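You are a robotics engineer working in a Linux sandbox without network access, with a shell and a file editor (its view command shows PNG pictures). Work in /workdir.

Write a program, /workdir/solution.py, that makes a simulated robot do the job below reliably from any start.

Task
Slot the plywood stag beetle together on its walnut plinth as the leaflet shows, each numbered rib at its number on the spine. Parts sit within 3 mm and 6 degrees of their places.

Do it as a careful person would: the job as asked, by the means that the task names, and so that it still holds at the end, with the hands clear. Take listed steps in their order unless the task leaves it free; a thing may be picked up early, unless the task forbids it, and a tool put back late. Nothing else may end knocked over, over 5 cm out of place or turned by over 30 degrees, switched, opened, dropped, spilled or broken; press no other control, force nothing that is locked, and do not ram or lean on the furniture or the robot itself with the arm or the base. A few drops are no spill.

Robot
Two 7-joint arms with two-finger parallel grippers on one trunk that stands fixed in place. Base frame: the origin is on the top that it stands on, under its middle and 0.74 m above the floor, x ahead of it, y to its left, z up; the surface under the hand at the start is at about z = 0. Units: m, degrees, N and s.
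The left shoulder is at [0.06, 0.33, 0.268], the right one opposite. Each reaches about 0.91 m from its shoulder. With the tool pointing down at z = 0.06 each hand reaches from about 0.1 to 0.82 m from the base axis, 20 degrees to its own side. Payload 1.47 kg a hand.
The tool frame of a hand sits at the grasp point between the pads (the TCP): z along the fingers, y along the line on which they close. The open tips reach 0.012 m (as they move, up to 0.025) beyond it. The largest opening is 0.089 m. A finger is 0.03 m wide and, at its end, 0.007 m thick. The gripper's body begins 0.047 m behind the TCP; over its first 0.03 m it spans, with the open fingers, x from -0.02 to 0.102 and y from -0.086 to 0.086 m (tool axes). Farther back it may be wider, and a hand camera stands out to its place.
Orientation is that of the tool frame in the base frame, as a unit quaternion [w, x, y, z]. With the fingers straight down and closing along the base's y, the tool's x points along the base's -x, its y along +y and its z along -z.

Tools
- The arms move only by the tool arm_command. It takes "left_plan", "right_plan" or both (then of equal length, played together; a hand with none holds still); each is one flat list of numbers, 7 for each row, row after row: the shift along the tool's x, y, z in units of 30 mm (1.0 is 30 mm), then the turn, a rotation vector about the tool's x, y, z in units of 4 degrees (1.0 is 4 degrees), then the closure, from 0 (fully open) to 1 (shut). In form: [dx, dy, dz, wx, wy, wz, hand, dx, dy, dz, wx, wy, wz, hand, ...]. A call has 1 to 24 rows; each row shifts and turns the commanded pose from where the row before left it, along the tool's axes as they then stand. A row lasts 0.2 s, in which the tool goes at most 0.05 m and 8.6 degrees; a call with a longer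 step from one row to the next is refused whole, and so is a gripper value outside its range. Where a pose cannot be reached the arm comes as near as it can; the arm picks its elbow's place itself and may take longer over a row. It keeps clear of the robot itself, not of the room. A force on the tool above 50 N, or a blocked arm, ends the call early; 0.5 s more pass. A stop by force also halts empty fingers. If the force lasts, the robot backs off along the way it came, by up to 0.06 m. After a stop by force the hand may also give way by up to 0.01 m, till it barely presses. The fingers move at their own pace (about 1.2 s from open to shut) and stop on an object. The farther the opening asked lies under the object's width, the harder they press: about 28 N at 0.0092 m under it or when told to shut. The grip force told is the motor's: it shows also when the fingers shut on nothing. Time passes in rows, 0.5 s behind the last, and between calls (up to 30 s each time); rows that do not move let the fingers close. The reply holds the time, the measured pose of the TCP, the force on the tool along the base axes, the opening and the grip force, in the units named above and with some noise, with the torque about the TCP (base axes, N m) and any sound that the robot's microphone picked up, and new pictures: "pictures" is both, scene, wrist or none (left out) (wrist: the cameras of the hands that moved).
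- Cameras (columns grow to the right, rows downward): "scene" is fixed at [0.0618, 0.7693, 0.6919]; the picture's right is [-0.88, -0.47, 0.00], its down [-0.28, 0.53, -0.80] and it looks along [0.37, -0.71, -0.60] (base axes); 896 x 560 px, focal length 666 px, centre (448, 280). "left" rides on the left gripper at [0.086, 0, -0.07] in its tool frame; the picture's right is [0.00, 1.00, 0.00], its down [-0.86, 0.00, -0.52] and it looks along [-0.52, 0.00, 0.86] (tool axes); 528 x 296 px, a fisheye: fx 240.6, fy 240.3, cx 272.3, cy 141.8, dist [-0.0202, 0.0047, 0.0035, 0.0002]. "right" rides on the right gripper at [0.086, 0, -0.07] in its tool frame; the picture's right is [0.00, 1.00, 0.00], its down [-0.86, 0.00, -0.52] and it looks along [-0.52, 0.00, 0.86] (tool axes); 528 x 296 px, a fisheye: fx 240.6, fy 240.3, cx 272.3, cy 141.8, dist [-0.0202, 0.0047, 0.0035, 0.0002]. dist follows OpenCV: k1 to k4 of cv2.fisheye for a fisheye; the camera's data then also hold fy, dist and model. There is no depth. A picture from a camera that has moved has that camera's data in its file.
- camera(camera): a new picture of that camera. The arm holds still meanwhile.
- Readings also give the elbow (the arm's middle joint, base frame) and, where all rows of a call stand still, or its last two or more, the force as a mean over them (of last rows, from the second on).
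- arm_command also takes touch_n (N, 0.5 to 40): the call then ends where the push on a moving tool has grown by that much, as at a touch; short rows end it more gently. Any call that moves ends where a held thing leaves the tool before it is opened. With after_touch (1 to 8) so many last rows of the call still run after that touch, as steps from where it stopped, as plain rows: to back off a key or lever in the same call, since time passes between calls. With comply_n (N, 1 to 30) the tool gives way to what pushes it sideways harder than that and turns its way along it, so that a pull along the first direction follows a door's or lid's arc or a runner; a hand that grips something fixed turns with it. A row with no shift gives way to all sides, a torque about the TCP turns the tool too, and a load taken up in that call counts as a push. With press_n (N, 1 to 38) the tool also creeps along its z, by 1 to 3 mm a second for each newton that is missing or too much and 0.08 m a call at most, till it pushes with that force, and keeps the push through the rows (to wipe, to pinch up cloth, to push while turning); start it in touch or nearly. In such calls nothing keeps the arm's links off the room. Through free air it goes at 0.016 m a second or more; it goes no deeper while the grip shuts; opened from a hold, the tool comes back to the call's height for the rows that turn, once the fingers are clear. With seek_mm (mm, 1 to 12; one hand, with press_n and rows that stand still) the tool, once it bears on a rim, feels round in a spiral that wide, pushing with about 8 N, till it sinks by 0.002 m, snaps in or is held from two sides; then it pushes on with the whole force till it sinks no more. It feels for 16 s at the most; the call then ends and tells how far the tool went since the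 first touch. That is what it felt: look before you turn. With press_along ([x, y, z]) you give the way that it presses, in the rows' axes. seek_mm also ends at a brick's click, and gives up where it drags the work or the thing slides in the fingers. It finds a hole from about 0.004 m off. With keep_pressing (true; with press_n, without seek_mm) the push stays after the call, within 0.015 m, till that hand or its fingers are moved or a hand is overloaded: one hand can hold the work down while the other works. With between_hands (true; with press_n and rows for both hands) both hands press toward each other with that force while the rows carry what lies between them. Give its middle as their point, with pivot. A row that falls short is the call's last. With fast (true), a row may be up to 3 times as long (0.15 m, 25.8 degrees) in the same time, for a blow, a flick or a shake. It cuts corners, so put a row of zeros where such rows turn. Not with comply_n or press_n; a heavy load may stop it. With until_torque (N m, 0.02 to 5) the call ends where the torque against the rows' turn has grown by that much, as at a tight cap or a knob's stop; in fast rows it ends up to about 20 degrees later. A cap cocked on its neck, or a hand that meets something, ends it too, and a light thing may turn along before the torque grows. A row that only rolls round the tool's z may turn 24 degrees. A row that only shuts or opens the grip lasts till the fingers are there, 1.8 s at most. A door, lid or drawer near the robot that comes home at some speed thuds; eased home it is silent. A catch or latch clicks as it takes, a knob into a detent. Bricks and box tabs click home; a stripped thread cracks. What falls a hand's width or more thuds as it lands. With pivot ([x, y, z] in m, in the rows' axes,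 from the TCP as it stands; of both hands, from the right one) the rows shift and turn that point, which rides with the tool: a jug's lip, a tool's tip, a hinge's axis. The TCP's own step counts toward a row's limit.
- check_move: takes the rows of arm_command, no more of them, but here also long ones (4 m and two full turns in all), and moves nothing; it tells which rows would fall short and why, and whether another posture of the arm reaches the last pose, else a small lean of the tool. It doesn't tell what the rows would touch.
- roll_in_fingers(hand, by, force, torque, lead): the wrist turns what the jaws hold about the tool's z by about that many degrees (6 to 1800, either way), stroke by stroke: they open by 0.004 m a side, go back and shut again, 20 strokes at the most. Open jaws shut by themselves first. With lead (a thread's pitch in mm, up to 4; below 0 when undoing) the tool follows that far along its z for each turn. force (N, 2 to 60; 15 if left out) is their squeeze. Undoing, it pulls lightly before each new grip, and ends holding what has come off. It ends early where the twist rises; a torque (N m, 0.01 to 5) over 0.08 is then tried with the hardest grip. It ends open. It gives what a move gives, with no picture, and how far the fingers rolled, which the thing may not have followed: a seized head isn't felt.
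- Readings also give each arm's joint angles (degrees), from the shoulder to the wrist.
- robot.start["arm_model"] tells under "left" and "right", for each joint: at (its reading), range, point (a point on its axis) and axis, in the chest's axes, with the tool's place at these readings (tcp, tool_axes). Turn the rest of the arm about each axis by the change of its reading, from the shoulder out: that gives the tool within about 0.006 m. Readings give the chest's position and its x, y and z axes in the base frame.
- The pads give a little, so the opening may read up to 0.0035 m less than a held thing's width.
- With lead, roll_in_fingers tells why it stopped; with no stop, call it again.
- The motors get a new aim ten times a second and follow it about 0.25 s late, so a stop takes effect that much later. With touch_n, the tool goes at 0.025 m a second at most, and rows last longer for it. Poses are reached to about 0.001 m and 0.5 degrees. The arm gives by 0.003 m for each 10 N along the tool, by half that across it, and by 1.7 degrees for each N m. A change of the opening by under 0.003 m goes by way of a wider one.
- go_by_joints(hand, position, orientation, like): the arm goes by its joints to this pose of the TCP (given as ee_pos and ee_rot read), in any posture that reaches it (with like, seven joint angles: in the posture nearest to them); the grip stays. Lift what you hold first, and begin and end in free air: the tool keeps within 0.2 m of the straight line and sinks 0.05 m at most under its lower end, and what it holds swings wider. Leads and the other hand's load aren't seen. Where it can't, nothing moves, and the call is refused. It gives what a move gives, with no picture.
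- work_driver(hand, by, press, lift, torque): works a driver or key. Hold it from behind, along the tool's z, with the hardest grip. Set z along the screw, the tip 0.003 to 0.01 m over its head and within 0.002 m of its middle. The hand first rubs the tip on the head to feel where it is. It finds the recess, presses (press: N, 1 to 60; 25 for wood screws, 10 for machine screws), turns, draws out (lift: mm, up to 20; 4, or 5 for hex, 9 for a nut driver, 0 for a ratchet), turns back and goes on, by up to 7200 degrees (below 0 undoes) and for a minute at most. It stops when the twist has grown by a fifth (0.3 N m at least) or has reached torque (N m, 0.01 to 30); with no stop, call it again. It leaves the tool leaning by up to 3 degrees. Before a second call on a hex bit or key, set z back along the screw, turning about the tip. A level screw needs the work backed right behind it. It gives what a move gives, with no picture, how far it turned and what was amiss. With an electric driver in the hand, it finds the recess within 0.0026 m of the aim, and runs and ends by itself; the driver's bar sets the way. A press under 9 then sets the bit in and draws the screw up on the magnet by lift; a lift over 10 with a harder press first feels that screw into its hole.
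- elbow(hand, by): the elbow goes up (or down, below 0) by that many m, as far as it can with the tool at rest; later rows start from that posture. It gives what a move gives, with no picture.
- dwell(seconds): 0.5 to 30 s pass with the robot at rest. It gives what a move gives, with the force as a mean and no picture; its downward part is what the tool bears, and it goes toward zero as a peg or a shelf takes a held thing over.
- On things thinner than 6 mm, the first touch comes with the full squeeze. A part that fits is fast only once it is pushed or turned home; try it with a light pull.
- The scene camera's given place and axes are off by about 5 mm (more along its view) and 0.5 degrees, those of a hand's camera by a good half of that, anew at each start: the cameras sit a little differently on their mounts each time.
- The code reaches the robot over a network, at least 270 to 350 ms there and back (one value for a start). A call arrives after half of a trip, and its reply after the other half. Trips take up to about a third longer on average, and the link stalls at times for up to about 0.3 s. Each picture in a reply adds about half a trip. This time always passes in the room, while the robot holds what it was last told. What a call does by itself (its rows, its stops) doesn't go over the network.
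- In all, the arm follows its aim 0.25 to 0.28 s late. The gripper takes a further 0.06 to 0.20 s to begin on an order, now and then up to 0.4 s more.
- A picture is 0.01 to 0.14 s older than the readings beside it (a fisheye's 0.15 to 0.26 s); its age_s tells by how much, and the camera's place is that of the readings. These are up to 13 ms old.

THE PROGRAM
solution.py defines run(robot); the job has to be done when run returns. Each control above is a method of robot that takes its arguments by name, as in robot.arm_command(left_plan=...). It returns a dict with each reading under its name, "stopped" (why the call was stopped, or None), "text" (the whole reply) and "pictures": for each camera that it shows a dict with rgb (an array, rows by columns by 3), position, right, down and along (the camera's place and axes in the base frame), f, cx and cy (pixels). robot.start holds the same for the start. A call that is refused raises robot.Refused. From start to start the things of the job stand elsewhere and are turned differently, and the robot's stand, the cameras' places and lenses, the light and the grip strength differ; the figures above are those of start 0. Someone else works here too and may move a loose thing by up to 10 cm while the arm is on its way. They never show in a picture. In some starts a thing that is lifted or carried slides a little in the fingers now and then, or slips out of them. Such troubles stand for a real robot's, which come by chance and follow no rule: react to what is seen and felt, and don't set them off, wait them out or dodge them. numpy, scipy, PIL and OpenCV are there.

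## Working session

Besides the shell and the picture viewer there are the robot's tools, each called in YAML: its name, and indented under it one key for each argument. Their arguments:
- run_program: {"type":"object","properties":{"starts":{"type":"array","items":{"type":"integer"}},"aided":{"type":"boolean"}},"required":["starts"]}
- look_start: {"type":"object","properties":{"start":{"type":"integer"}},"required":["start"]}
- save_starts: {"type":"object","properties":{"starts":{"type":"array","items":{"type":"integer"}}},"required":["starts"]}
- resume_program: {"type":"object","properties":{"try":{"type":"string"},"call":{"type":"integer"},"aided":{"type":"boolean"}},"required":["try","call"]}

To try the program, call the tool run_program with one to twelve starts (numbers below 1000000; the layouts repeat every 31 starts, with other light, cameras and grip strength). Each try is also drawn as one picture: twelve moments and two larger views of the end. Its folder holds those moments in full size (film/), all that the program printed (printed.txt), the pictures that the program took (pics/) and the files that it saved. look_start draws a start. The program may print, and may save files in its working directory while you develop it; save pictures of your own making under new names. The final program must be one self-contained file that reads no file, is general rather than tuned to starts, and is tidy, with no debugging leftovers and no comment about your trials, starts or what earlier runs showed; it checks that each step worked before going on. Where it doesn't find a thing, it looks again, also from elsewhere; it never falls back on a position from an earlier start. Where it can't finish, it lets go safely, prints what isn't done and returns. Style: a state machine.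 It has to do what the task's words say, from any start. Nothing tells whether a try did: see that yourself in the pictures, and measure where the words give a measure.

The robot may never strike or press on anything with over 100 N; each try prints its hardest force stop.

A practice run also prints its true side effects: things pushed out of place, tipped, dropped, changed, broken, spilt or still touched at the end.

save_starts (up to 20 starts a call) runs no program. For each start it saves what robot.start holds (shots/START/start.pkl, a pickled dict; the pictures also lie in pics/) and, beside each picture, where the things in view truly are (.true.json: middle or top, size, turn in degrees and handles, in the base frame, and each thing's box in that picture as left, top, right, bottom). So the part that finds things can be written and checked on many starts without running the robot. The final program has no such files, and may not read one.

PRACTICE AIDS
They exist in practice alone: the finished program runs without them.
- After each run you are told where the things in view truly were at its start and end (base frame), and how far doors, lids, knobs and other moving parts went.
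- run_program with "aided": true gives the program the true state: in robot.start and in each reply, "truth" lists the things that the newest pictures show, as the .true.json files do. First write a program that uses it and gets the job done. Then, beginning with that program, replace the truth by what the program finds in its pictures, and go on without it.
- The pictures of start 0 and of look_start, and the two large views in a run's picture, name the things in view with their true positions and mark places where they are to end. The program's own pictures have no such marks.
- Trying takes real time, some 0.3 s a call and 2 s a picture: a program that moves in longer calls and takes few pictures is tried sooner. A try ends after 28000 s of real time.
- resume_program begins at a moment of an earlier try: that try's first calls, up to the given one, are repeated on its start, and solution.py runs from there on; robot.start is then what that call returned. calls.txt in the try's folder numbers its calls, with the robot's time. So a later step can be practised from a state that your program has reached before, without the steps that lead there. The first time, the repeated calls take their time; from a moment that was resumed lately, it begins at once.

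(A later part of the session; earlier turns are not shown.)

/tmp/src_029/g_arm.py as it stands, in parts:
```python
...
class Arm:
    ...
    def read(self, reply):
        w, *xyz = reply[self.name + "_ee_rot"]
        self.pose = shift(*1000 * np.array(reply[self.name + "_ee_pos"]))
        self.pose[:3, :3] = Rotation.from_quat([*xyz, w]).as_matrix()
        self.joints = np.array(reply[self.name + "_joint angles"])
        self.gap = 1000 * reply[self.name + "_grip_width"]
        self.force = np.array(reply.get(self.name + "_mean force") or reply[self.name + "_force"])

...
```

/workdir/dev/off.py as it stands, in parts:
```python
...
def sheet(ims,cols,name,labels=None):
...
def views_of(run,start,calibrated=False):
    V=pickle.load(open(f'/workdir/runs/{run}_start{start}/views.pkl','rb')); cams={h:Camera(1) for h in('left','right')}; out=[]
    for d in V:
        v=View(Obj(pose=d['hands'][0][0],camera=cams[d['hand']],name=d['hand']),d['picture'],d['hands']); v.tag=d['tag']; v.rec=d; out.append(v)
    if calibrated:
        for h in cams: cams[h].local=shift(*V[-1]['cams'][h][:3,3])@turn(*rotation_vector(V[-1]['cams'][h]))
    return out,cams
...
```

run_program:
  starts: [127,128,129,132,133,136,141,142,143,145,146,147]

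```text
start 127: the program ran to its end; ended at 1285 s after 512 calls; force stops 0; side effects: none; picture: runs/029_start127/film.png
truly, at the start (base frame, m): walnut plinth middle [0.279, 0.205, 0.012], turned -157.0 degrees; wide leg arch middle [0.466, 0.418, 0.036], turned -93.0 degrees; medium leg arch middle [0.476, 0.544, 0.035], turned -93.0 degrees; narrow leg arch middle [0.426, 0.42, 0.035], turned -93.0 degrees; shell rib middle [0.306, 0.551, 0.022], turned -93.0 degrees; shell rib middle [0.306, 0.425, 0.026], turned -93.0 degrees; shell rib middle [0.374, 0.548, 0.03], turned -93.0 degrees; shell rib middle [0.442, 0.545, 0.032], turned -93.0 degrees; shell rib middle [0.386, 0.421, 0.033], turned -93.0 degrees; shell rib middle [0.408, 0.547, 0.032], turned -93.0 degrees; chest rib middle [0.346, 0.423, 0.028], turned -93.0 degrees; chest rib middle [0.34, 0.55, 0.026], turned -93.0 degrees; neck piece middle [0.389, 0.633, 0.012], turned -35.0 degrees; feeler piece middle [0.266, 0.427, 0.023], turned -93.0 degrees; spine piece middle [0.45, -0.154, 0.042], turned -92.0 degrees; wing rail middle [0.407, -0.089, 0.026], turned -92.0 degrees
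truly, at the end (base frame, m): walnut plinth middle [0.279, 0.205, 0.012], turned -157.0 degrees; wide leg arch middle [0.345, 0.233, 0.042], turned -67.0 degrees; medium leg arch middle [0.284, 0.207, 0.041], turned 113.0 degrees; narrow leg arch middle [0.219, 0.179, 0.041], turned 113.0 degrees; shell rib middle [0.375, 0.247, 0.088], turned -68.0 degrees; shell rib middle [0.355, 0.238, 0.092], turned -67.0 degrees; shell rib middle [0.335, 0.229, 0.095], turned 113.0 degrees; shell rib middle [0.314, 0.22, 0.097], turned 113.0 degrees; shell rib middle [0.294, 0.211, 0.098], turned -67.0 degrees; shell rib middle [0.274, 0.203, 0.097], turned -66.0 degrees; chest rib middle [0.25, 0.192, 0.094], turned 116.0 degrees; chest rib middle [0.23, 0.183, 0.092], turned -65.0 degrees; neck piece middle [0.208, 0.174, 0.08], turned 114.0 degrees; feeler piece middle [0.186, 0.164, 0.115], turned 114.0 degrees; spine piece middle [0.274, 0.203, 0.082], turned -156.0 degrees; wing rail middle [0.332, 0.206, 0.108], turned -156.0 degrees
The beetle is complete.

start 128: the program ran to its end; ended at 1360 s after 544 calls; force stops 0; side effects: none; picture: runs/029_start128/film.png
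truly, at the start (base frame, m): walnut plinth middle [0.293, -0.083, 0.012], turned -30.0 degrees; wide leg arch middle [0.461, 0.122, 0.036], turned -90.0 degrees; medium leg arch middle [0.465, 0.248, 0.035], turned -90.0 degrees; narrow leg arch middle [0.421, 0.122, 0.035], turned -90.0 degrees; shell rib middle [0.295, 0.248, 0.022], turned -90.0 degrees; shell rib middle [0.301, 0.122, 0.026], turned -90.0 degrees; shell rib middle [0.363, 0.248, 0.03], turned -90.0 degrees; shell rib middle [0.431, 0.248, 0.032], turned -90.0 degrees; shell rib middle [0.381, 0.122, 0.033], turned -90.0 degrees; shell rib middle [0.397, 0.248, 0.032], turned -90.0 degrees; chest rib middle [0.341, 0.122, 0.028], turned -90.0 degrees; chest rib middle [0.329, 0.248, 0.026], turned -90.0 degrees; neck piece middle [0.522, 0.232, 0.012], turned -175.0 degrees; feeler piece middle [0.261, 0.122, 0.023], turned -90.0 degrees; spine piece middle [0.474, -0.451, 0.042], turned -89.0 degrees; wing rail middle [0.428, -0.388, 0.026], turned -89.0 degrees
truly, at the end (base frame, m): walnut plinth middle [0.293, -0.083, 0.012], turned -30.0 degrees; wide leg arch middle [0.231, -0.047, 0.042], turned 60.0 degrees; medium leg arch middle [0.288, -0.08, 0.041], turned 60.0 degrees; narrow leg arch middle [0.35, -0.116, 0.041], turned 60.0 degrees; shell rib middle [0.203, -0.03, 0.088], turned -120.0 degrees; shell rib middle [0.222, -0.041, 0.092], turned 60.0 degrees; shell rib middle [0.241, -0.053, 0.095], turned 60.0 degrees; shell rib middle [0.26, -0.064, 0.097], turned 60.0 degrees; shell rib middle [0.279, -0.075, 0.098], turned 60.0 degrees; shell rib middle [0.298, -0.086, 0.097], turned -120.0 degrees; chest rib middle [0.32, -0.099, 0.094], turned 57.0 degrees; chest rib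 middle [0.339, -0.11, 0.092], turned -118.0 degrees; neck piece middle [0.36, -0.122, 0.08], turned -120.0 degrees; feeler piece middle [0.381, -0.135, 0.115], turned -120.0 degrees; spine piece middle [0.298, -0.086, 0.082], turned -30.0 degrees; wing rail middle [0.261, -0.041, 0.108], turned -30.0 degrees
Trouble: the feeler does not go in
The beetle is complete.

start 129: the program ran to its end; ended at 1415 s after 612 calls; force stops 0; side effects: none; picture: runs/029_start129/film.png
truly, at the start (base frame, m): walnut plinth middle [0.374, -0.088, 0.012], turned 172.0 degrees; wide leg arch middle [0.456, 0.126, 0.036], turned -96.0 degrees; medium leg arch middle [0.473, 0.251, 0.035], turned -96.0 degrees; narrow leg arch middle [0.416, 0.131, 0.035], turned -96.0 degrees; shell rib middle [0.304, 0.269, 0.022], turned -96.0 degrees; shell rib middle [0.296, 0.143, 0.026], turned -96.0 degrees; shell rib middle [0.371, 0.262, 0.03], turned -96.0 degrees; shell rib middle [0.439, 0.255, 0.032], turned -96.0 degrees; shell rib middle [0.376, 0.135, 0.033], turned -96.0 degrees; shell rib middle [0.405, 0.258, 0.032], turned -96.0 degrees; chest rib middle [0.336, 0.139, 0.028], turned -96.0 degrees; chest rib middle [0.337, 0.265, 0.026], turned -96.0 degrees; neck piece middle [0.211, -0.11, 0.012], turned -55.0 degrees; feeler piece middle [0.257, 0.147, 0.023], turned -96.0 degrees; spine piece middle [0.428, -0.452, 0.042], turned -83.0 degrees; wing rail middle [0.375, -0.394, 0.026], turned -83.0 degrees
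truly, at the end (base frame, m): walnut plinth middle [0.374, -0.088, 0.012], turned 172.0 degrees; wide leg arch middle [0.445, -0.098, 0.042], turned -98.0 degrees; medium leg arch middle [0.38, -0.089, 0.041], turned -98.0 degrees; narrow leg arch middle [0.309, -0.08, 0.041], turned -98.0 degrees; shell rib middle [0.478, -0.102, 0.088], turned -100.0 degrees; shell rib middle [0.456, -0.099, 0.092], turned 84.0 degrees; shell rib middle [0.435, -0.096, 0.095], turned -96.0 degrees; shell rib middle [0.413, -0.093, 0.097], turned 84.0 degrees; shell rib middle [0.391, -0.091, 0.098], turned 83.0 degrees; shell rib middle [0.369, -0.088, 0.097], turned -97.0 degrees; chest rib middle [0.343, -0.084, 0.094], turned 85.0 degrees; chest rib middle [0.321, -0.082, 0.092], turned -95.0 degrees; neck piece middle [0.298, -0.078, 0.08], turned -97.0 degrees; feeler piece middle [0.274, -0.075, 0.115], turned -98.0 degrees; spine piece middle [0.369, -0.088, 0.082], turned 173.0 degrees; wing rail middle [0.421, -0.115, 0.108], turned 173.0 degrees
Trouble: the rack of the spine is not to be seen
The beetle is complete.

start 132: the program ran to its end; ended at 1612 s after 728 calls; force stops 0; side effects: none; picture: runs/029_start132/film.png
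truly, at the start (base frame, m): walnut plinth middle [0.246, 0.159, 0.012], turned -164.0 degrees; wide leg arch middle [0.461, 0.422, 0.036], turned -90.0 degrees; medium leg arch middle [0.465, 0.548, 0.035], turned -90.0 degrees; narrow leg arch middle [0.421, 0.422, 0.035], turned -90.0 degrees; shell rib middle [0.295, 0.548, 0.022], turned -90.0 degrees; shell rib middle [0.301, 0.422, 0.026], turned -90.0 degrees; shell rib middle [0.363, 0.548, 0.03], turned -90.0 degrees; shell rib middle [0.431, 0.548, 0.032], turned -90.0 degrees; shell rib middle [0.381, 0.422, 0.033], turned -90.0 degrees; shell rib middle [0.397, 0.548, 0.032], turned -90.0 degrees; chest rib middle [0.341, 0.422, 0.028], turned -90.0 degrees; chest rib middle [0.329, 0.548, 0.026], turned -90.0 degrees; neck piece middle [0.533, 0.439, 0.012], turned -11.0 degrees; feeler piece middle [0.261, 0.422, 0.023], turned -90.0 degrees; spine piece middle [0.473, -0.152, 0.042], turned -94.0 degrees; wing rail middle [0.433, -0.085, 0.026], turned -94.0 degrees
truly, at the end (base frame, m): walnut plinth middle [0.246, 0.159, 0.012], turned -164.0 degrees; wide leg arch middle [0.315, 0.179, 0.042], turned -74.0 degrees; medium leg arch middle [0.252, 0.16, 0.041], turned -74.0 degrees; narrow leg arch middle [0.184, 0.14, 0.041], turned 106.0 degrees; shell rib middle [0.295, 0.548, 0.022], turned -90.0 degrees; shell rib middle [0.301, 0.422, 0.026], turned -90.0 degrees; shell rib middle [0.363, 0.548, 0.03], turned -90.0 degrees; shell rib middle [0.431, 0.548, 0.032], turned -90.0 degrees; shell rib middle [0.381, 0.422, 0.033], turned -90.0 degrees; shell rib middle [0.397, 0.548, 0.032], turned -90.0 degrees; chest rib middle [0.341, 0.422, 0.028], turned -90.0 degrees; chest rib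 middle [0.329, 0.548, 0.026], turned -90.0 degrees; neck piece middle [0.533, 0.439, 0.012], turned -11.0 degrees; feeler piece middle [0.261, 0.422, 0.023], turned -90.0 degrees; spine piece middle [0.502, -0.148, 0.019], turned -89.0 degrees; wing rail middle [0.433, -0.085, 0.026], turned -94.0 degrees
Trouble: the spine has left the fingers
Trouble: the spine is not to be seen
Trouble: the spine is not to be seen
Trouble: the spine is out of reach
Trouble: the spine is out of reach
Trouble: the spine is out of reach
Trouble: the spine is not to be seen
Trouble: the spine is out of reach
Trouble: the spine is out of reach
Trouble: the spine is out of reach
Not done: spine, rib 1, rib 2, rib 3, rib 4, rib 5, rib 6, rib 7, rib 8, neck, left wing rail, right wing rail, head, left eye, right eye, title plate, feeler

start 133: the program ran to its end; ended at 1231 s after 513 calls; force stops 0; side effects: none; picture: runs/029_start133/film.png
truly, at the start (base frame, m): walnut plinth middle [0.27, -0.086, 0.012], turned 156.0 degrees; wide leg arch middle [0.461, 0.122, 0.036], turned -90.0 degrees; medium leg arch middle [0.465, 0.248, 0.035], turned -90.0 degrees; narrow leg arch middle [0.421, 0.122, 0.035], turned -90.0 degrees; shell rib middle [0.295, 0.248, 0.022], turned -90.0 degrees; shell rib middle [0.301, 0.122, 0.026], turned -90.0 degrees; shell rib middle [0.363, 0.248, 0.03], turned -90.0 degrees; shell rib middle [0.431, 0.248, 0.032], turned -90.0 degrees; shell rib middle [0.381, 0.122, 0.033], turned -90.0 degrees; shell rib middle [0.397, 0.248, 0.032], turned -90.0 degrees; chest rib middle [0.341, 0.122, 0.028], turned -90.0 degrees; chest rib middle [0.329, 0.248, 0.026], turned -90.0 degrees; neck piece middle [0.185, 0.119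, 0.012], turned -136.0 degrees; feeler piece middle [0.261, 0.122, 0.023], turned -90.0 degrees; spine piece middle [0.421, -0.453, 0.042], turned -86.0 degrees; wing rail middle [0.371, -0.393, 0.026], turned -86.0 degrees
truly, at the end (base frame, m): walnut plinth middle [0.27, -0.086, 0.012], turned 156.0 degrees; wide leg arch middle [0.336, -0.115, 0.042], turned -114.0 degrees; medium leg arch middle [0.275, -0.089, 0.041], turned -114.0 degrees; narrow leg arch middle [0.21, -0.06, 0.041], turned -114.0 degrees; shell rib middle [0.366, -0.129, 0.088], turned 66.0 degrees; shell rib middle [0.346, -0.12, 0.092], turned 66.0 degrees; shell rib middle [0.326, -0.111, 0.095], turned -114.0 degrees; shell rib middle [0.305, -0.102, 0.097], turned 66.0 degrees; shell rib middle [0.285, -0.093, 0.098], turned 66.0 degrees; shell rib middle [0.265, -0.084, 0.097], turned -114.0 degrees; chest rib middle [0.241, -0.074, 0.094], turned -111.0 degrees; chest rib middle [0.221, -0.065, 0.092], turned 66.0 degrees; neck piece middle [0.199, -0.055, 0.08], turned -114.0 degrees; feeler piece middle [0.177, -0.045, 0.115], turned -114.0 degrees; spine piece middle [0.265, -0.084, 0.082], turned 156.0 degrees; wing rail middle [0.307, -0.125, 0.108], turned 156.0 degrees
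The beetle is complete.

start 136: the program ran to its end; ended at 1417 s after 556 calls; force stops 0; side effects: none; picture: runs/029_start136/film.png
truly, at the start (base frame, m): walnut plinth middle [0.298, 0.214, 0.012], turned 17.0 degrees; wide leg arch middle [0.466, 0.484, 0.036], turned -95.0 degrees; medium leg arch middle [0.48, 0.609, 0.035], turned -95.0 degrees; narrow leg arch middle [0.426, 0.487, 0.035], turned -95.0 degrees; shell rib middle [0.31, 0.622, 0.022], turned -95.0 degrees; shell rib middle [0.306, 0.496, 0.026], turned -95.0 degrees; shell rib middle [0.378, 0.617, 0.03], turned -95.0 degrees; shell rib middle [0.446, 0.612, 0.032], turned -95.0 degrees; shell rib middle [0.386, 0.49, 0.033], turned -95.0 degrees; shell rib middle [0.412, 0.614, 0.032], turned -95.0 degrees; chest rib middle [0.346, 0.493, 0.028], turned -95.0 degrees; chest rib middle [0.344, 0.62, 0.026], turned -95.0 degrees; neck piece middle [0.304, 0.369, 0.012], turned 16.0 degrees; feeler piece middle [0.266, 0.5, 0.023], turned -95.0 degrees; spine piece middle [0.474, -0.134, 0.042], turned -92.0 degrees; wing rail middle [0.431, -0.069, 0.026], turned -92.0 degrees
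truly, at the end (base frame, m): walnut plinth middle [0.298, 0.214, 0.012], turned 17.0 degrees; wide leg arch middle [0.23, 0.193, 0.042], turned 107.0 degrees; medium leg arch middle [0.293, 0.212, 0.041], turned 107.0 degrees; narrow leg arch middle [0.361, 0.233, 0.041], turned 107.0 degrees; shell rib middle [0.198, 0.183, 0.088], turned -75.0 degrees; shell rib middle [0.219, 0.19, 0.092], turned 108.0 degrees; shell rib middle [0.24, 0.196, 0.095], turned 108.0 degrees; shell rib middle [0.261, 0.203, 0.097], turned 108.0 degrees; shell rib middle [0.282, 0.209, 0.098], turned -72.0 degrees; shell rib middle [0.303, 0.216, 0.097], turned 110.0 degrees; chest rib middle [0.328, 0.223, 0.094], turned 104.0 degrees; chest rib middle [0.349, 0.23, 0.092], turned -72.0 degrees; neck piece middle [0.372, 0.237, 0.08], turned 107.0 degrees; feeler piece middle [0.395, 0.244, 0.115], turned -73.0 degrees; spine piece middle [0.303, 0.216, 0.082], turned 17.0 degrees; wing rail middle [0.244, 0.219, 0.108], turned 17.0 degrees
Trouble: the left eye was not between the fingers
The beetle is complete.

start 141: the program ran to its end; ended at 1484 s after 594 calls; force stops 0; side effects: none; picture: runs/029_start141/film.png
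truly, at the start (base frame, m): walnut plinth middle [0.312, 0.171, 0.012], turned -131.0 degrees; wide leg arch middle [0.465, 0.429, 0.036], turned -89.0 degrees; medium leg arch middle [0.467, 0.555, 0.035], turned -89.0 degrees; narrow leg arch middle [0.425, 0.428, 0.035], turned -89.0 degrees; shell rib middle [0.297, 0.552, 0.022], turned -89.0 degrees; shell rib middle [0.305, 0.426, 0.026], turned -89.0 degrees; shell rib middle [0.365, 0.553, 0.03], turned -89.0 degrees; shell rib middle [0.433, 0.554, 0.032], turned -89.0 degrees; shell rib middle [0.385, 0.427, 0.033], turned -89.0 degrees; shell rib middle [0.399, 0.554, 0.032], turned -89.0 degrees; chest rib middle [0.345, 0.427, 0.028], turned -89.0 degrees; chest rib middle [0.331, 0.553, 0.026], turned -89.0 degrees; neck piece middle [0.165, 0.347, 0.012], turned 83.0 degrees; feeler piece middle [0.265, 0.425, 0.023], turned -89.0 degrees; spine piece middle [0.431, -0.168, 0.042], turned -95.0 degrees; wing rail middle [0.392, -0.1, 0.026], turned -95.0 degrees
truly, at the end (base frame, m): walnut plinth middle [0.312, 0.171, 0.012], turned -131.0 degrees; wide leg arch middle [0.359, 0.226, 0.042], turned -41.0 degrees; medium leg arch middle [0.316, 0.176, 0.041], turned 139.0 degrees; narrow leg arch middle [0.269, 0.122, 0.041], turned 139.0 degrees; shell rib middle [0.381, 0.251, 0.088], turned 137.0 degrees; shell rib middle [0.366, 0.234, 0.092], turned -41.0 degrees; shell rib middle [0.352, 0.218, 0.095], turned -41.0 degrees; shell rib middle [0.338, 0.201, 0.097], turned -41.0 degrees; shell rib middle [0.323, 0.185, 0.098], turned -41.0 degrees; shell rib middle [0.309, 0.168, 0.097], turned -41.0 degrees; chest rib middle [0.292, 0.148, 0.094], turned -44.0 degrees; chest rib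 middle [0.277, 0.132, 0.092], turned -41.0 degrees; neck piece middle [0.261, 0.113, 0.08], turned -41.0 degrees; feeler piece middle [0.246, 0.095, 0.115], turned -41.0 degrees; spine piece middle [0.309, 0.168, 0.082], turned -131.0 degrees; wing rail middle [0.36, 0.197, 0.108], turned -131.0 degrees
Trouble: the neck was not gripped
Trouble: the right eye was not gripped
Trouble: the right arm finds no clear way
Trouble: the right arm finds no clear way
Trouble: the neck is not where it was
The beetle is complete.

start 142: the program ran to its end; ended at 1427 s after 595 calls; force stops 0; side effects: none; picture: runs/029_start142/film.png
truly, at the start (base frame, m): walnut plinth middle [0.218, 0.111, 0.012], turned -174.0 degrees; wide leg arch middle [0.47, 0.41, 0.036], turned -91.0 degrees; medium leg arch middle [0.476, 0.536, 0.035], turned -91.0 degrees; narrow leg arch middle [0.43, 0.41, 0.035], turned -91.0 degrees; shell rib middle [0.306, 0.538, 0.022], turned -91.0 degrees; shell rib middle [0.31, 0.412, 0.026], turned -91.0 degrees; shell rib middle [0.374, 0.537, 0.03], turned -91.0 degrees; shell rib middle [0.442, 0.536, 0.032], turned -91.0 degrees; shell rib middle [0.39, 0.411, 0.033], turned -91.0 degrees; shell rib middle [0.408, 0.537, 0.032], turned -91.0 degrees; chest rib middle [0.35, 0.411, 0.028], turned -91.0 degrees; chest rib middle [0.34, 0.537, 0.026], turned -91.0 degrees; neck piece middle [0.522, 0.692, 0.012], turned -127.0 degrees; feeler piece middle [0.27, 0.412, 0.023], turned -91.0 degrees; spine piece middle [0.463, -0.157, 0.042], turned -90.0 degrees; wing rail middle [0.418, -0.093, 0.026], turned -90.0 degrees
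truly, at the end (base frame, m): walnut plinth middle [0.218, 0.111, 0.012], turned -174.0 degrees; wide leg arch middle [0.29, 0.118, 0.042], turned -84.0 degrees; medium leg arch middle [0.224, 0.112, 0.041], turned 96.0 degrees; narrow leg arch middle [0.154, 0.105, 0.041], turned -84.0 degrees; shell rib middle [0.323, 0.122, 0.088], turned 93.0 degrees; shell rib middle [0.301, 0.119, 0.092], turned -84.0 degrees; shell rib middle [0.279, 0.117, 0.095], turned -84.0 degrees; shell rib middle [0.257, 0.115, 0.097], turned -84.0 degrees; shell rib middle [0.235, 0.113, 0.098], turned 96.0 degrees; shell rib middle [0.213, 0.111, 0.097], turned -84.0 degrees; chest rib middle [0.188, 0.108, 0.094], turned 99.0 degrees; chest rib middle [0.166, 0.106, 0.092], turned 99.0 degrees; feeler piece middle [0.118, 0.101, 0.115], turned 96.0 degrees; spine piece middle [0.214, 0.111, 0.082], turned -174.0 degrees; wing rail middle [0.27, 0.096, 0.108], turned -174.0 degrees; wing rail middle [0.267, 0.136, 0.108], turned -174.0 degrees
The beetle is complete.

start 143: the program ran to its end; ended at 1732 s after 705 calls; force stops 0; side effects: none; picture: runs/029_start143/film.png
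truly, at the start (base frame, m): walnut plinth middle [0.271, 0.195, 0.012], turned 77.0 degrees; wide leg arch middle [0.461, 0.472, 0.036], turned -90.0 degrees; medium leg arch middle [0.465, 0.598, 0.035], turned -90.0 degrees; narrow leg arch middle [0.421, 0.472, 0.035], turned -90.0 degrees; shell rib middle [0.295, 0.598, 0.022], turned -90.0 degrees; shell rib middle [0.301, 0.472, 0.026], turned -90.0 degrees; shell rib middle [0.363, 0.598, 0.03], turned -90.0 degrees; shell rib middle [0.431, 0.598, 0.032], turned -90.0 degrees; shell rib middle [0.381, 0.472, 0.033], turned -90.0 degrees; shell rib middle [0.397, 0.598, 0.032], turned -90.0 degrees; chest rib middle [0.341, 0.472, 0.028], turned -90.0 degrees; chest rib middle [0.329, 0.598, 0.026], turned -90.0 degrees; neck piece middle [0.362, 0.372, 0.012], turned 28.0 degrees; feeler piece middle [0.261, 0.472, 0.023], turned -90.0 degrees; spine piece middle [0.419, -0.124, 0.042], turned -94.0 degrees; wing rail middle [0.378, -0.058, 0.026], turned -94.0 degrees
truly, at the end (base frame, m): walnut plinth middle [0.271, 0.195, 0.012], turned 77.0 degrees; wide leg arch middle [0.254, 0.125, 0.042], turned 167.0 degrees; medium leg arch middle [0.269, 0.189, 0.041], turned 167.0 degrees; narrow leg arch middle [0.286, 0.258, 0.041], turned 167.0 degrees; shell rib middle [0.246, 0.093, 0.088], turned 164.0 degrees; shell rib middle [0.252, 0.114, 0.092], turned 166.0 degrees; shell rib middle [0.257, 0.135, 0.095], turned -14.0 degrees; shell rib middle [0.262, 0.157, 0.097], turned 167.0 degrees; shell rib middle [0.267, 0.178, 0.098], turned 167.0 degrees; shell rib middle [0.272, 0.2, 0.097], turned 167.0 degrees; chest rib middle [0.278, 0.225, 0.094], turned -16.0 degrees; chest rib middle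 [0.283, 0.246, 0.092], turned 166.0 degrees; feeler piece middle [0.294, 0.293, 0.115], turned 167.0 degrees; spine piece middle [0.272, 0.199, 0.082], turned 77.0 degrees; wing rail middle [0.24, 0.151, 0.108], turned 77.0 degrees; wing rail middle [0.279, 0.142, 0.108], turned 77.0 degrees
Trouble: the rib 1 has left the fingers
Trouble: the rib 1 has left the fingers
The beetle is complete.

start 145: the program ran to its end; ended at 1177 s after 485 calls; force stops 0; side effects: none; picture: runs/029_start145/film.png
truly, at the start (base frame, m): walnut plinth middle [0.307, 0.222, 0.012], turned 84.0 degrees; wide leg arch middle [0.461, 0.472, 0.036], turned -90.0 degrees; medium leg arch middle [0.465, 0.598, 0.035], turned -90.0 degrees; narrow leg arch middle [0.421, 0.472, 0.035], turned -90.0 degrees; shell rib middle [0.295, 0.598, 0.022], turned -90.0 degrees; shell rib middle [0.301, 0.472, 0.026], turned -90.0 degrees; shell rib middle [0.363, 0.598, 0.03], turned -90.0 degrees; shell rib middle [0.431, 0.598, 0.032], turned -90.0 degrees; shell rib middle [0.381, 0.472, 0.033], turned -90.0 degrees; shell rib middle [0.397, 0.598, 0.032], turned -90.0 degrees; chest rib middle [0.341, 0.472, 0.028], turned -90.0 degrees; chest rib middle [0.329, 0.598, 0.026], turned -90.0 degrees; neck piece middle [0.433, 0.706, 0.012], turned -6.0 degrees; feeler piece middle [0.261, 0.472, 0.023], turned -90.0 degrees; spine piece middle [0.475, -0.094, 0.042], turned -88.0 degrees; wing rail middle [0.428, -0.032, 0.026], turned -88.0 degrees
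truly, at the end (base frame, m): walnut plinth middle [0.307, 0.222, 0.012], turned 84.0 degrees; wide leg arch middle [0.299, 0.15, 0.042], turned 173.0 degrees; medium leg arch middle [0.306, 0.216, 0.041], turned 174.0 degrees; narrow leg arch middle [0.314, 0.286, 0.041], turned -7.0 degrees; shell rib middle [0.295, 0.117, 0.088], turned -6.0 degrees; shell rib middle [0.297, 0.139, 0.092], turned -5.0 degrees; shell rib middle [0.3, 0.161, 0.095], turned 174.0 degrees; shell rib middle [0.302, 0.183, 0.097], turned 174.0 degrees; shell rib middle [0.305, 0.205, 0.098], turned 174.0 degrees; shell rib middle [0.307, 0.227, 0.097], turned -6.0 degrees; chest rib middle [0.31, 0.252, 0.094], turned 171.0 degrees; chest rib middle [0.313, 0.274, 0.092], turned 173.0 degrees; neck piece middle [0.316, 0.298, 0.08], turned 173.0 degrees; feeler piece middle [0.318, 0.322, 0.115], turned 173.0 degrees; spine piece middle [0.307, 0.226, 0.082], turned 83.0 degrees; wing rail middle [0.281, 0.174, 0.108], turned 83.0 degrees
The beetle is complete.

start 146: the program ran to its end; ended at 1321 s after 552 calls; force stops 0; side effects: none; picture: runs/029_start146/film.png
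truly, at the start (base frame, m): walnut plinth middle [0.275, 0.116, 0.012], turned 5.0 degrees; wide leg arch middle [0.461, 0.372, 0.036], turned -90.0 degrees; medium leg arch middle [0.465, 0.498, 0.035], turned -90.0 degrees; narrow leg arch middle [0.421, 0.372, 0.035], turned -90.0 degrees; shell rib middle [0.295, 0.498, 0.022], turned -90.0 degrees; shell rib middle [0.301, 0.372, 0.026], turned -90.0 degrees; shell rib middle [0.363, 0.498, 0.03], turned -90.0 degrees; shell rib middle [0.431, 0.498, 0.032], turned -90.0 degrees; shell rib middle [0.381, 0.372, 0.033], turned -90.0 degrees; shell rib middle [0.397, 0.498, 0.032], turned -90.0 degrees; chest rib middle [0.341, 0.372, 0.028], turned -90.0 degrees; chest rib middle [0.329, 0.498, 0.026], turned -90.0 degrees; neck piece middle [0.537, 0.393, 0.012], turned -70.0 degrees; feeler piece middle [0.261, 0.372, 0.023], turned -90.0 degrees; spine piece middle [0.473, -0.208, 0.042], turned -94.0 degrees; wing rail middle [0.432, -0.142, 0.026], turned -94.0 degrees
truly, at the end (base frame, m): walnut plinth middle [0.275, 0.116, 0.012], turned 5.0 degrees; wide leg arch middle [0.204, 0.109, 0.042], turned -85.0 degrees; medium leg arch middle [0.269, 0.115, 0.041], turned 95.0 degrees; narrow leg arch middle [0.34, 0.122, 0.041], turned 95.0 degrees; shell rib middle [0.171, 0.107, 0.088], turned 95.0 degrees; shell rib middle [0.193, 0.108, 0.092], turned 94.0 degrees; shell rib middle [0.215, 0.11, 0.095], turned -86.0 degrees; shell rib middle [0.236, 0.112, 0.097], turned 94.0 degrees; shell rib middle [0.258, 0.114, 0.098], turned 94.0 degrees; shell rib middle [0.28, 0.116, 0.097], turned 95.0 degrees; chest rib middle [0.306, 0.119, 0.094], turned -82.0 degrees; chest rib middle [0.328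, 0.121, 0.092], turned -85.0 degrees; neck piece middle [0.352, 0.123, 0.08], turned -85.0 degrees; feeler piece middle [0.376, 0.125, 0.115], turned -85.0 degrees; spine piece middle [0.28, 0.116, 0.082], turned 5.0 degrees; wing rail middle [0.224, 0.131, 0.108], turned 5.0 degrees
The beetle is complete.

start 147: the program ran to its end; ended at 2841 s after 1311 calls; force stops 0; side effects: none; picture: runs/029_start147/film.png
truly, at the start (base frame, m): walnut plinth middle [0.234, -0.063, 0.012], turned -169.0 degrees; wide leg arch middle [0.462, 0.119, 0.036], turned -90.0 degrees; medium leg arch middle [0.467, 0.245, 0.035], turned -90.0 degrees; narrow leg arch middle [0.422, 0.119, 0.035], turned -90.0 degrees; shell rib middle [0.297, 0.245, 0.022], turned -90.0 degrees; shell rib middle [0.302, 0.119, 0.026], turned -90.0 degrees; shell rib middle [0.365, 0.245, 0.03], turned -90.0 degrees; shell rib middle [0.433, 0.245, 0.032], turned -90.0 degrees; shell rib middle [0.382, 0.119, 0.033], turned -90.0 degrees; shell rib middle [0.399, 0.245, 0.032], turned -90.0 degrees; chest rib middle [0.342, 0.119, 0.028], turned -90.0 degrees; chest rib middle [0.331, 0.245, 0.026], turned -90.0 degrees; neck piece middle [0.171, 0.091, 0.012], turned 56.0 degrees; feeler piece middle [0.262, 0.119, 0.023], turned -90.0 degrees; spine piece middle [0.463, -0.476, 0.042], turned -90.0 degrees; wing rail middle [0.419, -0.412, 0.026], turned -90.0 degrees
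truly, at the end (base frame, m): walnut plinth middle [0.234, -0.063, 0.012], turned -169.0 degrees; wide leg arch middle [0.305, -0.049, 0.042], turned -79.0 degrees; medium leg arch middle [0.24, -0.061, 0.041], turned 101.0 degrees; narrow leg arch middle [0.171, -0.075, 0.041], turned 101.0 degrees; shell rib middle [0.337, -0.042, 0.088], turned -76.0 degrees; shell rib middle [0.316, -0.046, 0.092], turned 103.0 degrees; shell rib middle [0.294, -0.051, 0.095], turned 102.0 degrees; shell rib middle [0.272, -0.055, 0.097], turned 102.0 degrees; shell rib middle [0.251, -0.059, 0.098], turned 102.0 degrees; shell rib middle [0.229, -0.064, 0.097], turned 99.0 degrees; chest rib middle [0.204, -0.069, 0.094], turned -81.0 degrees; chest rib middle [0.182, -0.073, 0.092], turned 100.0 degrees; feeler piece middle [0.135, -0.083, 0.115], turned 102.0 degrees; spine piece middle [0.23, -0.064, 0.082], turned -169.0 degrees; wing rail middle [0.287, -0.072, 0.108], turned -169.0 degrees; wing rail middle [0.279, -0.033, 0.108], turned 12.0 degrees
Trouble: the right wing rail has left the fingers
Trouble: the neck is not where it was
Trouble: the neck is not where it was
Trouble: the neck is not to be seen
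Trouble: the neck is not where it was
Trouble: the neck is not to be seen
Trouble: the neck is not where it was
Trouble: the neck is out of reach
Trouble: the neck is not where it was
Trouble: the neck is out of reach
Trouble: the neck is out of reach
Not done: neck
```

```bash
cd /workdir; ls runs/029_start147 runs/029_start147/film; python - <<'EOF'
from PIL import Image; import glob
for f in sorted(glob.glob('/workdir/runs/029_start147/film/*'))[-3:]: print(f,Image.open(f).size if f.endswith('png') else '')
EOF
grep -h -A30 "== review" runs/029_start147/log.txt | grep "neck" | cut -c1-150;  grep -h -A40 "== review" runs/029_start141/log.txt | grep "fit.*neck" | cut -c1-150; grep "settle.*spine" runs/029_start132/log.txt | grep -v rack | cut -c1-150
```

```text
runs/029_start147:
calls.txt
film
film.png
log.txt
pics
printed.txt
solution.py
views.pkl

runs/029_start147/film:
00_0s.png
01_65s.png
02_157s.png
03_247s.png
04_393s.png
05_752s.png
06_927s.png
07_1272s.png
08_1568s.png
09_1934s.png
10_2662s.png
11_2841s.png
/workdir/runs/029_start147/film/09_1934s.png (640, 400)
/workdir/runs/029_start147/film/10_2662s.png (640, 400)
/workdir/runs/029_start147/film/11_2841s.png (640, 400)
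     fit v171 0.29 | neck [-0.5  1.2 -2.   0.4 -0.1  0.2] | neck 20/67
     fit v225 0.30 | neck [-0.3  1.5 -1.4  0.2 -0.1 -0.3] | neck 19/61
     fit v271 0.30 | neck [-0.9  1.1 -1.7  0.2 -0.1  0.1] | neck 21/67
== review neck
     fit v306 0.32 | neck [-0.9  1.2 -1.4  0.2 -0.2  0.1] | neck 22/66
     fit v136 0.32 | neck [-0.1  0.4  0.2  0.  -0.1  0.2] | neck 20/60
     fit v155 0.39 | neck [-0.4  0.8  0.8  0.  -0.   0. ] | neck 26/64
     settle v56 spine 3 0.78 54 [694.2 -83.6  97. ] [ 36. -83. -30.]
     settle v83 spine 3 0.64 12 [670.4 -89.   12.6] [ -2. 103. 145.]
     settle v105 spine 3 0.84 144 [687.3 -69.4  87.7] [-108.  115.  -45.]
     settle v105 spine 3 0.81 166 [739.2 -89.   10.5] [ 23. -29. -88.]
     settle v118 spine 3 0.70 30 [649.2 -75.1 110.4] [  93. -125.   72.]
     settle v118 spine 3 0.79 62 [712.3 -71.8  71.5] [ 43. -61. -26.]
     settle v120 spine 3 0.78 296 [719.3   7.3 102.2] [-117.  117.  -15.]
     settle v133 spine 3 0.79 62 [ 719.8 -111.4   83.6] [-162.   -1.    2.]
     settle v133 spine 3 0.66 64 [ 738.7 -138.8   23.2] [ 35. -28. -85.]
     settle v133 spine 3 0.77 70 [ 701.1 -110.8   77.1] [-162.    1.   -5.]
     settle v133 spine 3 0.69 103 [ 695.7 -136.7   70.2] [-105.  107.  -39.]
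     settle v146 spine 3 0.71 37 [ 678.8 -143.4   82.6] [-102.  102.  -29.]
     settle v146 spine 3 0.63 16 [647.9 -69.2 121.1] [101.  75.  -0.]
     settle v165 spine 3 0.88 58 [ 698.  -113.3   61.1] [-56.  -0.  71.]
     settle v167 spine 3 0.81 350 [733.3 -25.4  59.6] [-31.   5.  86.]
     settle v180 spine 3 0.79 182 [702.2 -43.6  71.3] [109. 106.  25.]
     settle v180 spine 3 0.82 206 [703.6 -53.2  69.2] [109. 104.  22.]
     settle v193 spine 3 0.84 54 [ 683.3 -108.6  114.6] [-105.  -39.   97.]
     settle v196 spine 3 0.71 94 [737.1 -55.   25.5] [ -4. -24.  91.]
```

View /workdir/runs/029_start132/film.png

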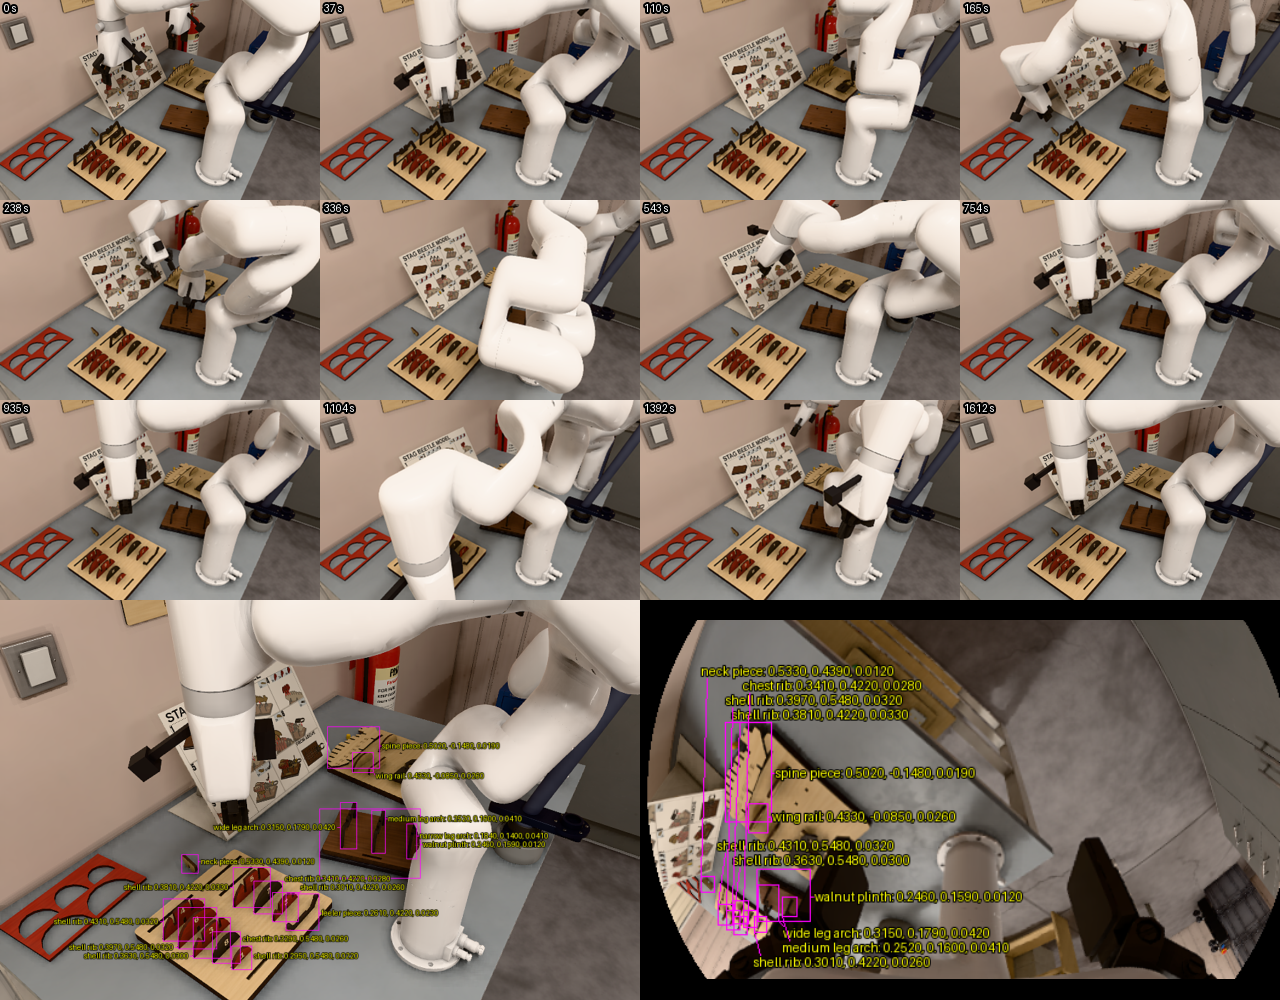

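```bash
cd /workdir; sed -n '/^class Clues/,$p' src/e_survey.py; python - <<'EOF'
exec(open('/workdir/dev/off.py').read())
V=views_of('029',132,True)[0]; print([(i,v.tag.split()[0]) for i,v in enumerate(V) if i==0 or V[i-1].tag!=v.tag][-3:],len(V))
sheet([255*(v.image/255)**0.7 for v in V[48:57]],3,'v',list(range(48,57)))
EOF
```

```text
class Clues:
    """The sharp edges around a spot that no known thing explains, in a view redrawn at a pixel to the millimetre."""

    TURNS, NEUTRAL = 8, 0.35   # directions told apart; the strength that speaks neither for nor against an edge

    def __init__(self, view, things, spot, reach):
        self.origin, self.focal, self.reach = view.pose[:3, 3], math.dist(spot, view.pose[:3, 3]), reach
        ahead = unit(spot - self.origin)
        right = unit(np.cross(view.pose[:3, 1], ahead))
        self.axes = np.array([right, np.cross(ahead, right), ahead])
        screen = spot + np.stack(np.mgrid[-reach:reach + 1, -reach:reach + 1], -1) @ self.axes[:2]
        pixels, self.rays = view.project(screen), unit(screen - self.origin)
        depth, expected = view.render(pixels, things)
        depth = np.minimum(depth, self.origin[2] / np.maximum(-self.rays[..., 2], 0.01))
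        blind = ~view.shows(pixels) | np.isnan(expected[..., 0]) | (expected == PAPER).all(-1)
        blind[[0, -1]] = blind[:, [0, -1]] = True
        self.depth = np.where(blind, 0, depth * (self.rays @ ahead) + 3)
        steps = cv2.morphologyEx(np.dstack([np.nan_to_num(expected), self.depth]), cv2.MORPH_GRADIENT, np.ones((5, 5)))
        explained = blind | (steps.max(-1) > 20)
        strength, angle = self.sharp_edges(view.colours(pixels))
        self.fresh = np.where(explained, 0, strength) ** 2
        self.edges = (np.minimum(strength, np.where(explained, self.NEUTRAL, 1))[..., None]
                      * np.cos(angle[..., None] - np.pi * np.arange(self.TURNS) / self.TURNS) ** 8).astype(np.float32)
        self.merit = None

    def sharp_edges(self, image):
        """Per pixel, how much steeper the picture is than at a coarser scale, unlike at a shadow, and which way."""
        fine, coarse = (np.array(np.gradient(cv2.GaussianBlur(np.log(image.clip(0) + 12), (0, 0), blur), axis=(0, 1)))
                        for blur in (0.8, 2.5))
        excess = (fine * (fine - coarse)).sum(0) / (np.linalg.norm(fine, axis=0) + 1e-9)
        return (excess.max(-1) * self.focal / 18).clip(0, 1), np.angle(((fine[0] + 1j * fine[1]) ** 2).sum(-1)) / 2

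    def tolerate(self, radius):
        """From now on counts edges that miss by so many pixels."""
        edges = cv2.dilate(self.edges, cv2.getStructuringElement(cv2.MORPH_ELLIPSE, (2 * radius + 1,) * 2))
        self.merit = cv2.GaussianBlur(edges, (0, 0), 0.5 + radius / 2) - self.NEUTRAL

    def rate(self, poses, points, normals, pale):
        """How well the silhouette of a sheet with this outline meets the edges, at each of the poses.

        A pale sheet need not show where its dark rim is turned away.
        """
        axes, middles = (np.float32(self.axes @ a) for a in (poses[..., :3], poses[..., 3:] - self.origin[:, None]))
        sight = (axes * middles).sum(1)
        averted = sight[:, :2] @ normals.T + (points * normals).sum(1)
        face = -3 * np.sign(sight[:, 2:] * averted)
        x, y, z = (middles[:, k] + axes[:, k, :2] @ points.T + axes[:, k, 2:] * face for k in range(3))
        dx, dy, dz = (axes[:, k, 1:2] * normals[:, 0] - axes[:, k, :1] * normals[:, 1] for k in range(3))
        turns = np.rint(np.arctan2(x * dz - z * dx, z * dy - y * dz) * (self.TURNS / np.pi)).astype(int) % self.TURNS
        i, j = (np.rint(self.focal * w / z + self.reach).clip(0, 2 * self.reach).astype(int) for w in (x, y))
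        merit = self.merit[i, j, turns] * (z < self.depth[i, j])
        return (np.where(averted > 0, merit.clip(-0.05) / 2, merit) if pale else merit).mean(1)


class Hunt:
    """Seeks the poses around a spot at which a sheet explains the clues in several views at once."""

    NEAR, FAR = 40, 110
    FLOORS = 0, 0, 6, 16, 16, 16, 16, 24, 32, 40, 48   # heights at which it may rest, each as often as is likely

    def __init__(self, views, things, part, spot):
        self.part, self.spot, self.random = part, spot, np.random.default_rng(0)
        self.furniture = [thing for thing in things if not isinstance(thing, Part)]
        self.clues = [Clues(view, things, spot, self.FAR + int(part.radius)) for view in views]
        points, self.normals = part.prisms[0].outline(96)
        self.points, self.frame = points - points.mean(0), part.prisms[0].frame @ shift(*points.mean(0))

    def depths(self, axes):
        """How far the sheet reaches below its middle when turned so."""
        return 3 * np.abs(axes[:, 2, 2]) - (axes[:, 2, :2] @ self.points[:40].T).min(1)

    def possible(self, poses, within):
        """Those of the poses that are near the spot and not sunk into the table or the furniture."""
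        poses = poses[np.linalg.norm(poses[:, :2, 3] - self.spot[:2], axis=1) < within]
        return poses[(distance_to(self.furniture, poses[..., 3]) > 0.5) & (self.depths(poses) < poses[:, 2, 3] + 3)]

    def seeds(self, number):
        """Random poses, many of them square, each with some point of the outline on some unexplained edge."""
        random, fresh = self.random, np.array([clues.fresh for clues in self.clues], float) + 1e-9
        view, *pixel = np.unravel_index(random.choice(fresh.size, number, p=fresh.ravel() / fresh.sum()), fresh.shape)
        rays = np.array([clues.rays for clues in self.clues])[(view, *pixel)]
        origins = np.array([clues.origin for clues in self.clues])[view]
        angles = random.uniform(0, 360, (number, 3))
        angles -= angles % (1, 90, 180) * (random.random((number, 3)) < (0, 0.3, 0.5))
        axes = about_z(angles[:, 0]) @ spin(angles[:, 1], 1, 2) @ about_z(angles[:, 2])
        anchors = np.einsum("nij,nj->ni", axes, np.c_[random.choice(self.points, number), random.choice((-3, 3), number)])
        heights = random.choice(self.FLOORS, number) + self.depths(axes) + anchors[:, 2]
        return np.dstack([axes, origins + rays * ((heights - origins[:, 2]) / rays[:, 2])[:, None] - anchors])

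    def rate(self, poses, count):
        """The merits of poses by so many points of the outline. One view alone counts for little."""
        batches, pale = np.array_split(poses, 1 + len(poses) // 4000), self.part.prisms[0].face == SHADED_PLY
        merits = np.array([np.concatenate([clues.rate(batch, self.points[:count], self.normals[:count], pale)
                                           for batch in batches]) for clues in self.clues])
        return merits.sum(0) - 0.7 * merits.max(0)

    def improve(self, poses, count, size):
        """For each pose the best of some that lie a random step away."""
        steps = np.insert(self.random.normal(0, size, (len(poses), 9, 6)), 0, 0, axis=1).reshape(-1, 6)
        levers = np.r_[self.points.std(0)[::-1], np.linalg.norm(self.points.std(0))]
        tried = poses.repeat(10, axis=0)
        tried[..., :3] = tried[..., :3] @ Rotation.from_rotvec(steps[:, 3:] / levers).as_matrix()
        tried[..., 3] += steps[:, :3]
        return tried[10 * np.arange(len(poses)) + self.rate(tried, count).reshape(-1, 10).argmax(1)]

    def poses(self):
        seeds = self.seeds(800000)
        return self.best(seeds, self.NEAR) + self.best(seeds, self.FAR)

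    def best(self, poses, within):
        """A few unlike poses of the part within a distance of the spot, grown from these seeds."""
        found = []
        for radius, count, keep, rounds in ((3, 6, 60000, 0), (3, 16, 8000, 0), (3, 48, 1200, 5), (2, 64, 400, 5),
                                            (1, 96, 150, 5), (0, 96, 100, 5), (0, 96, 100, 0)):
            for clues in self.clues:
                clues.tolerate(radius)
            poses = self.possible(poses, within)
            poses = poses[np.argsort(-self.rate(poses, count))[:keep]]
            for _ in range(rounds):
                poses = self.improve(poses, count, 0.6 * (radius + 1))
        for pose in poses:
            pose = np.vstack([pose, (0, 0, 0, 1)]) @ inverse(self.frame)
            if len(found) < 8 and all(self.part.distance(pose, other) > 4 + len(found) for other in found):
                found.append(pose)
        return found


def levelled(part):
    """The nearest pose in which a part would stand or lie squarely on the table, a rack or the plinth."""
    axis, middle = np.abs(part.pose[2, :3]).argmax(), shift(*part.centre)
    up = part.pose[:3, axis] * np.sign(part.pose[2, axis])
    pose = middle @ turn(*np.degrees(np.cross(up, (0, 0, 1)))) @ inverse(middle) @ part.pose
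    return shift(z=min(np.subtract([*LEVELS.values()], apply(pose, part.points)[:, 2].min()), key=abs)) @ pose
[(38, 'verify'), (40, 'approach'), (41, 'survey')] 197
```

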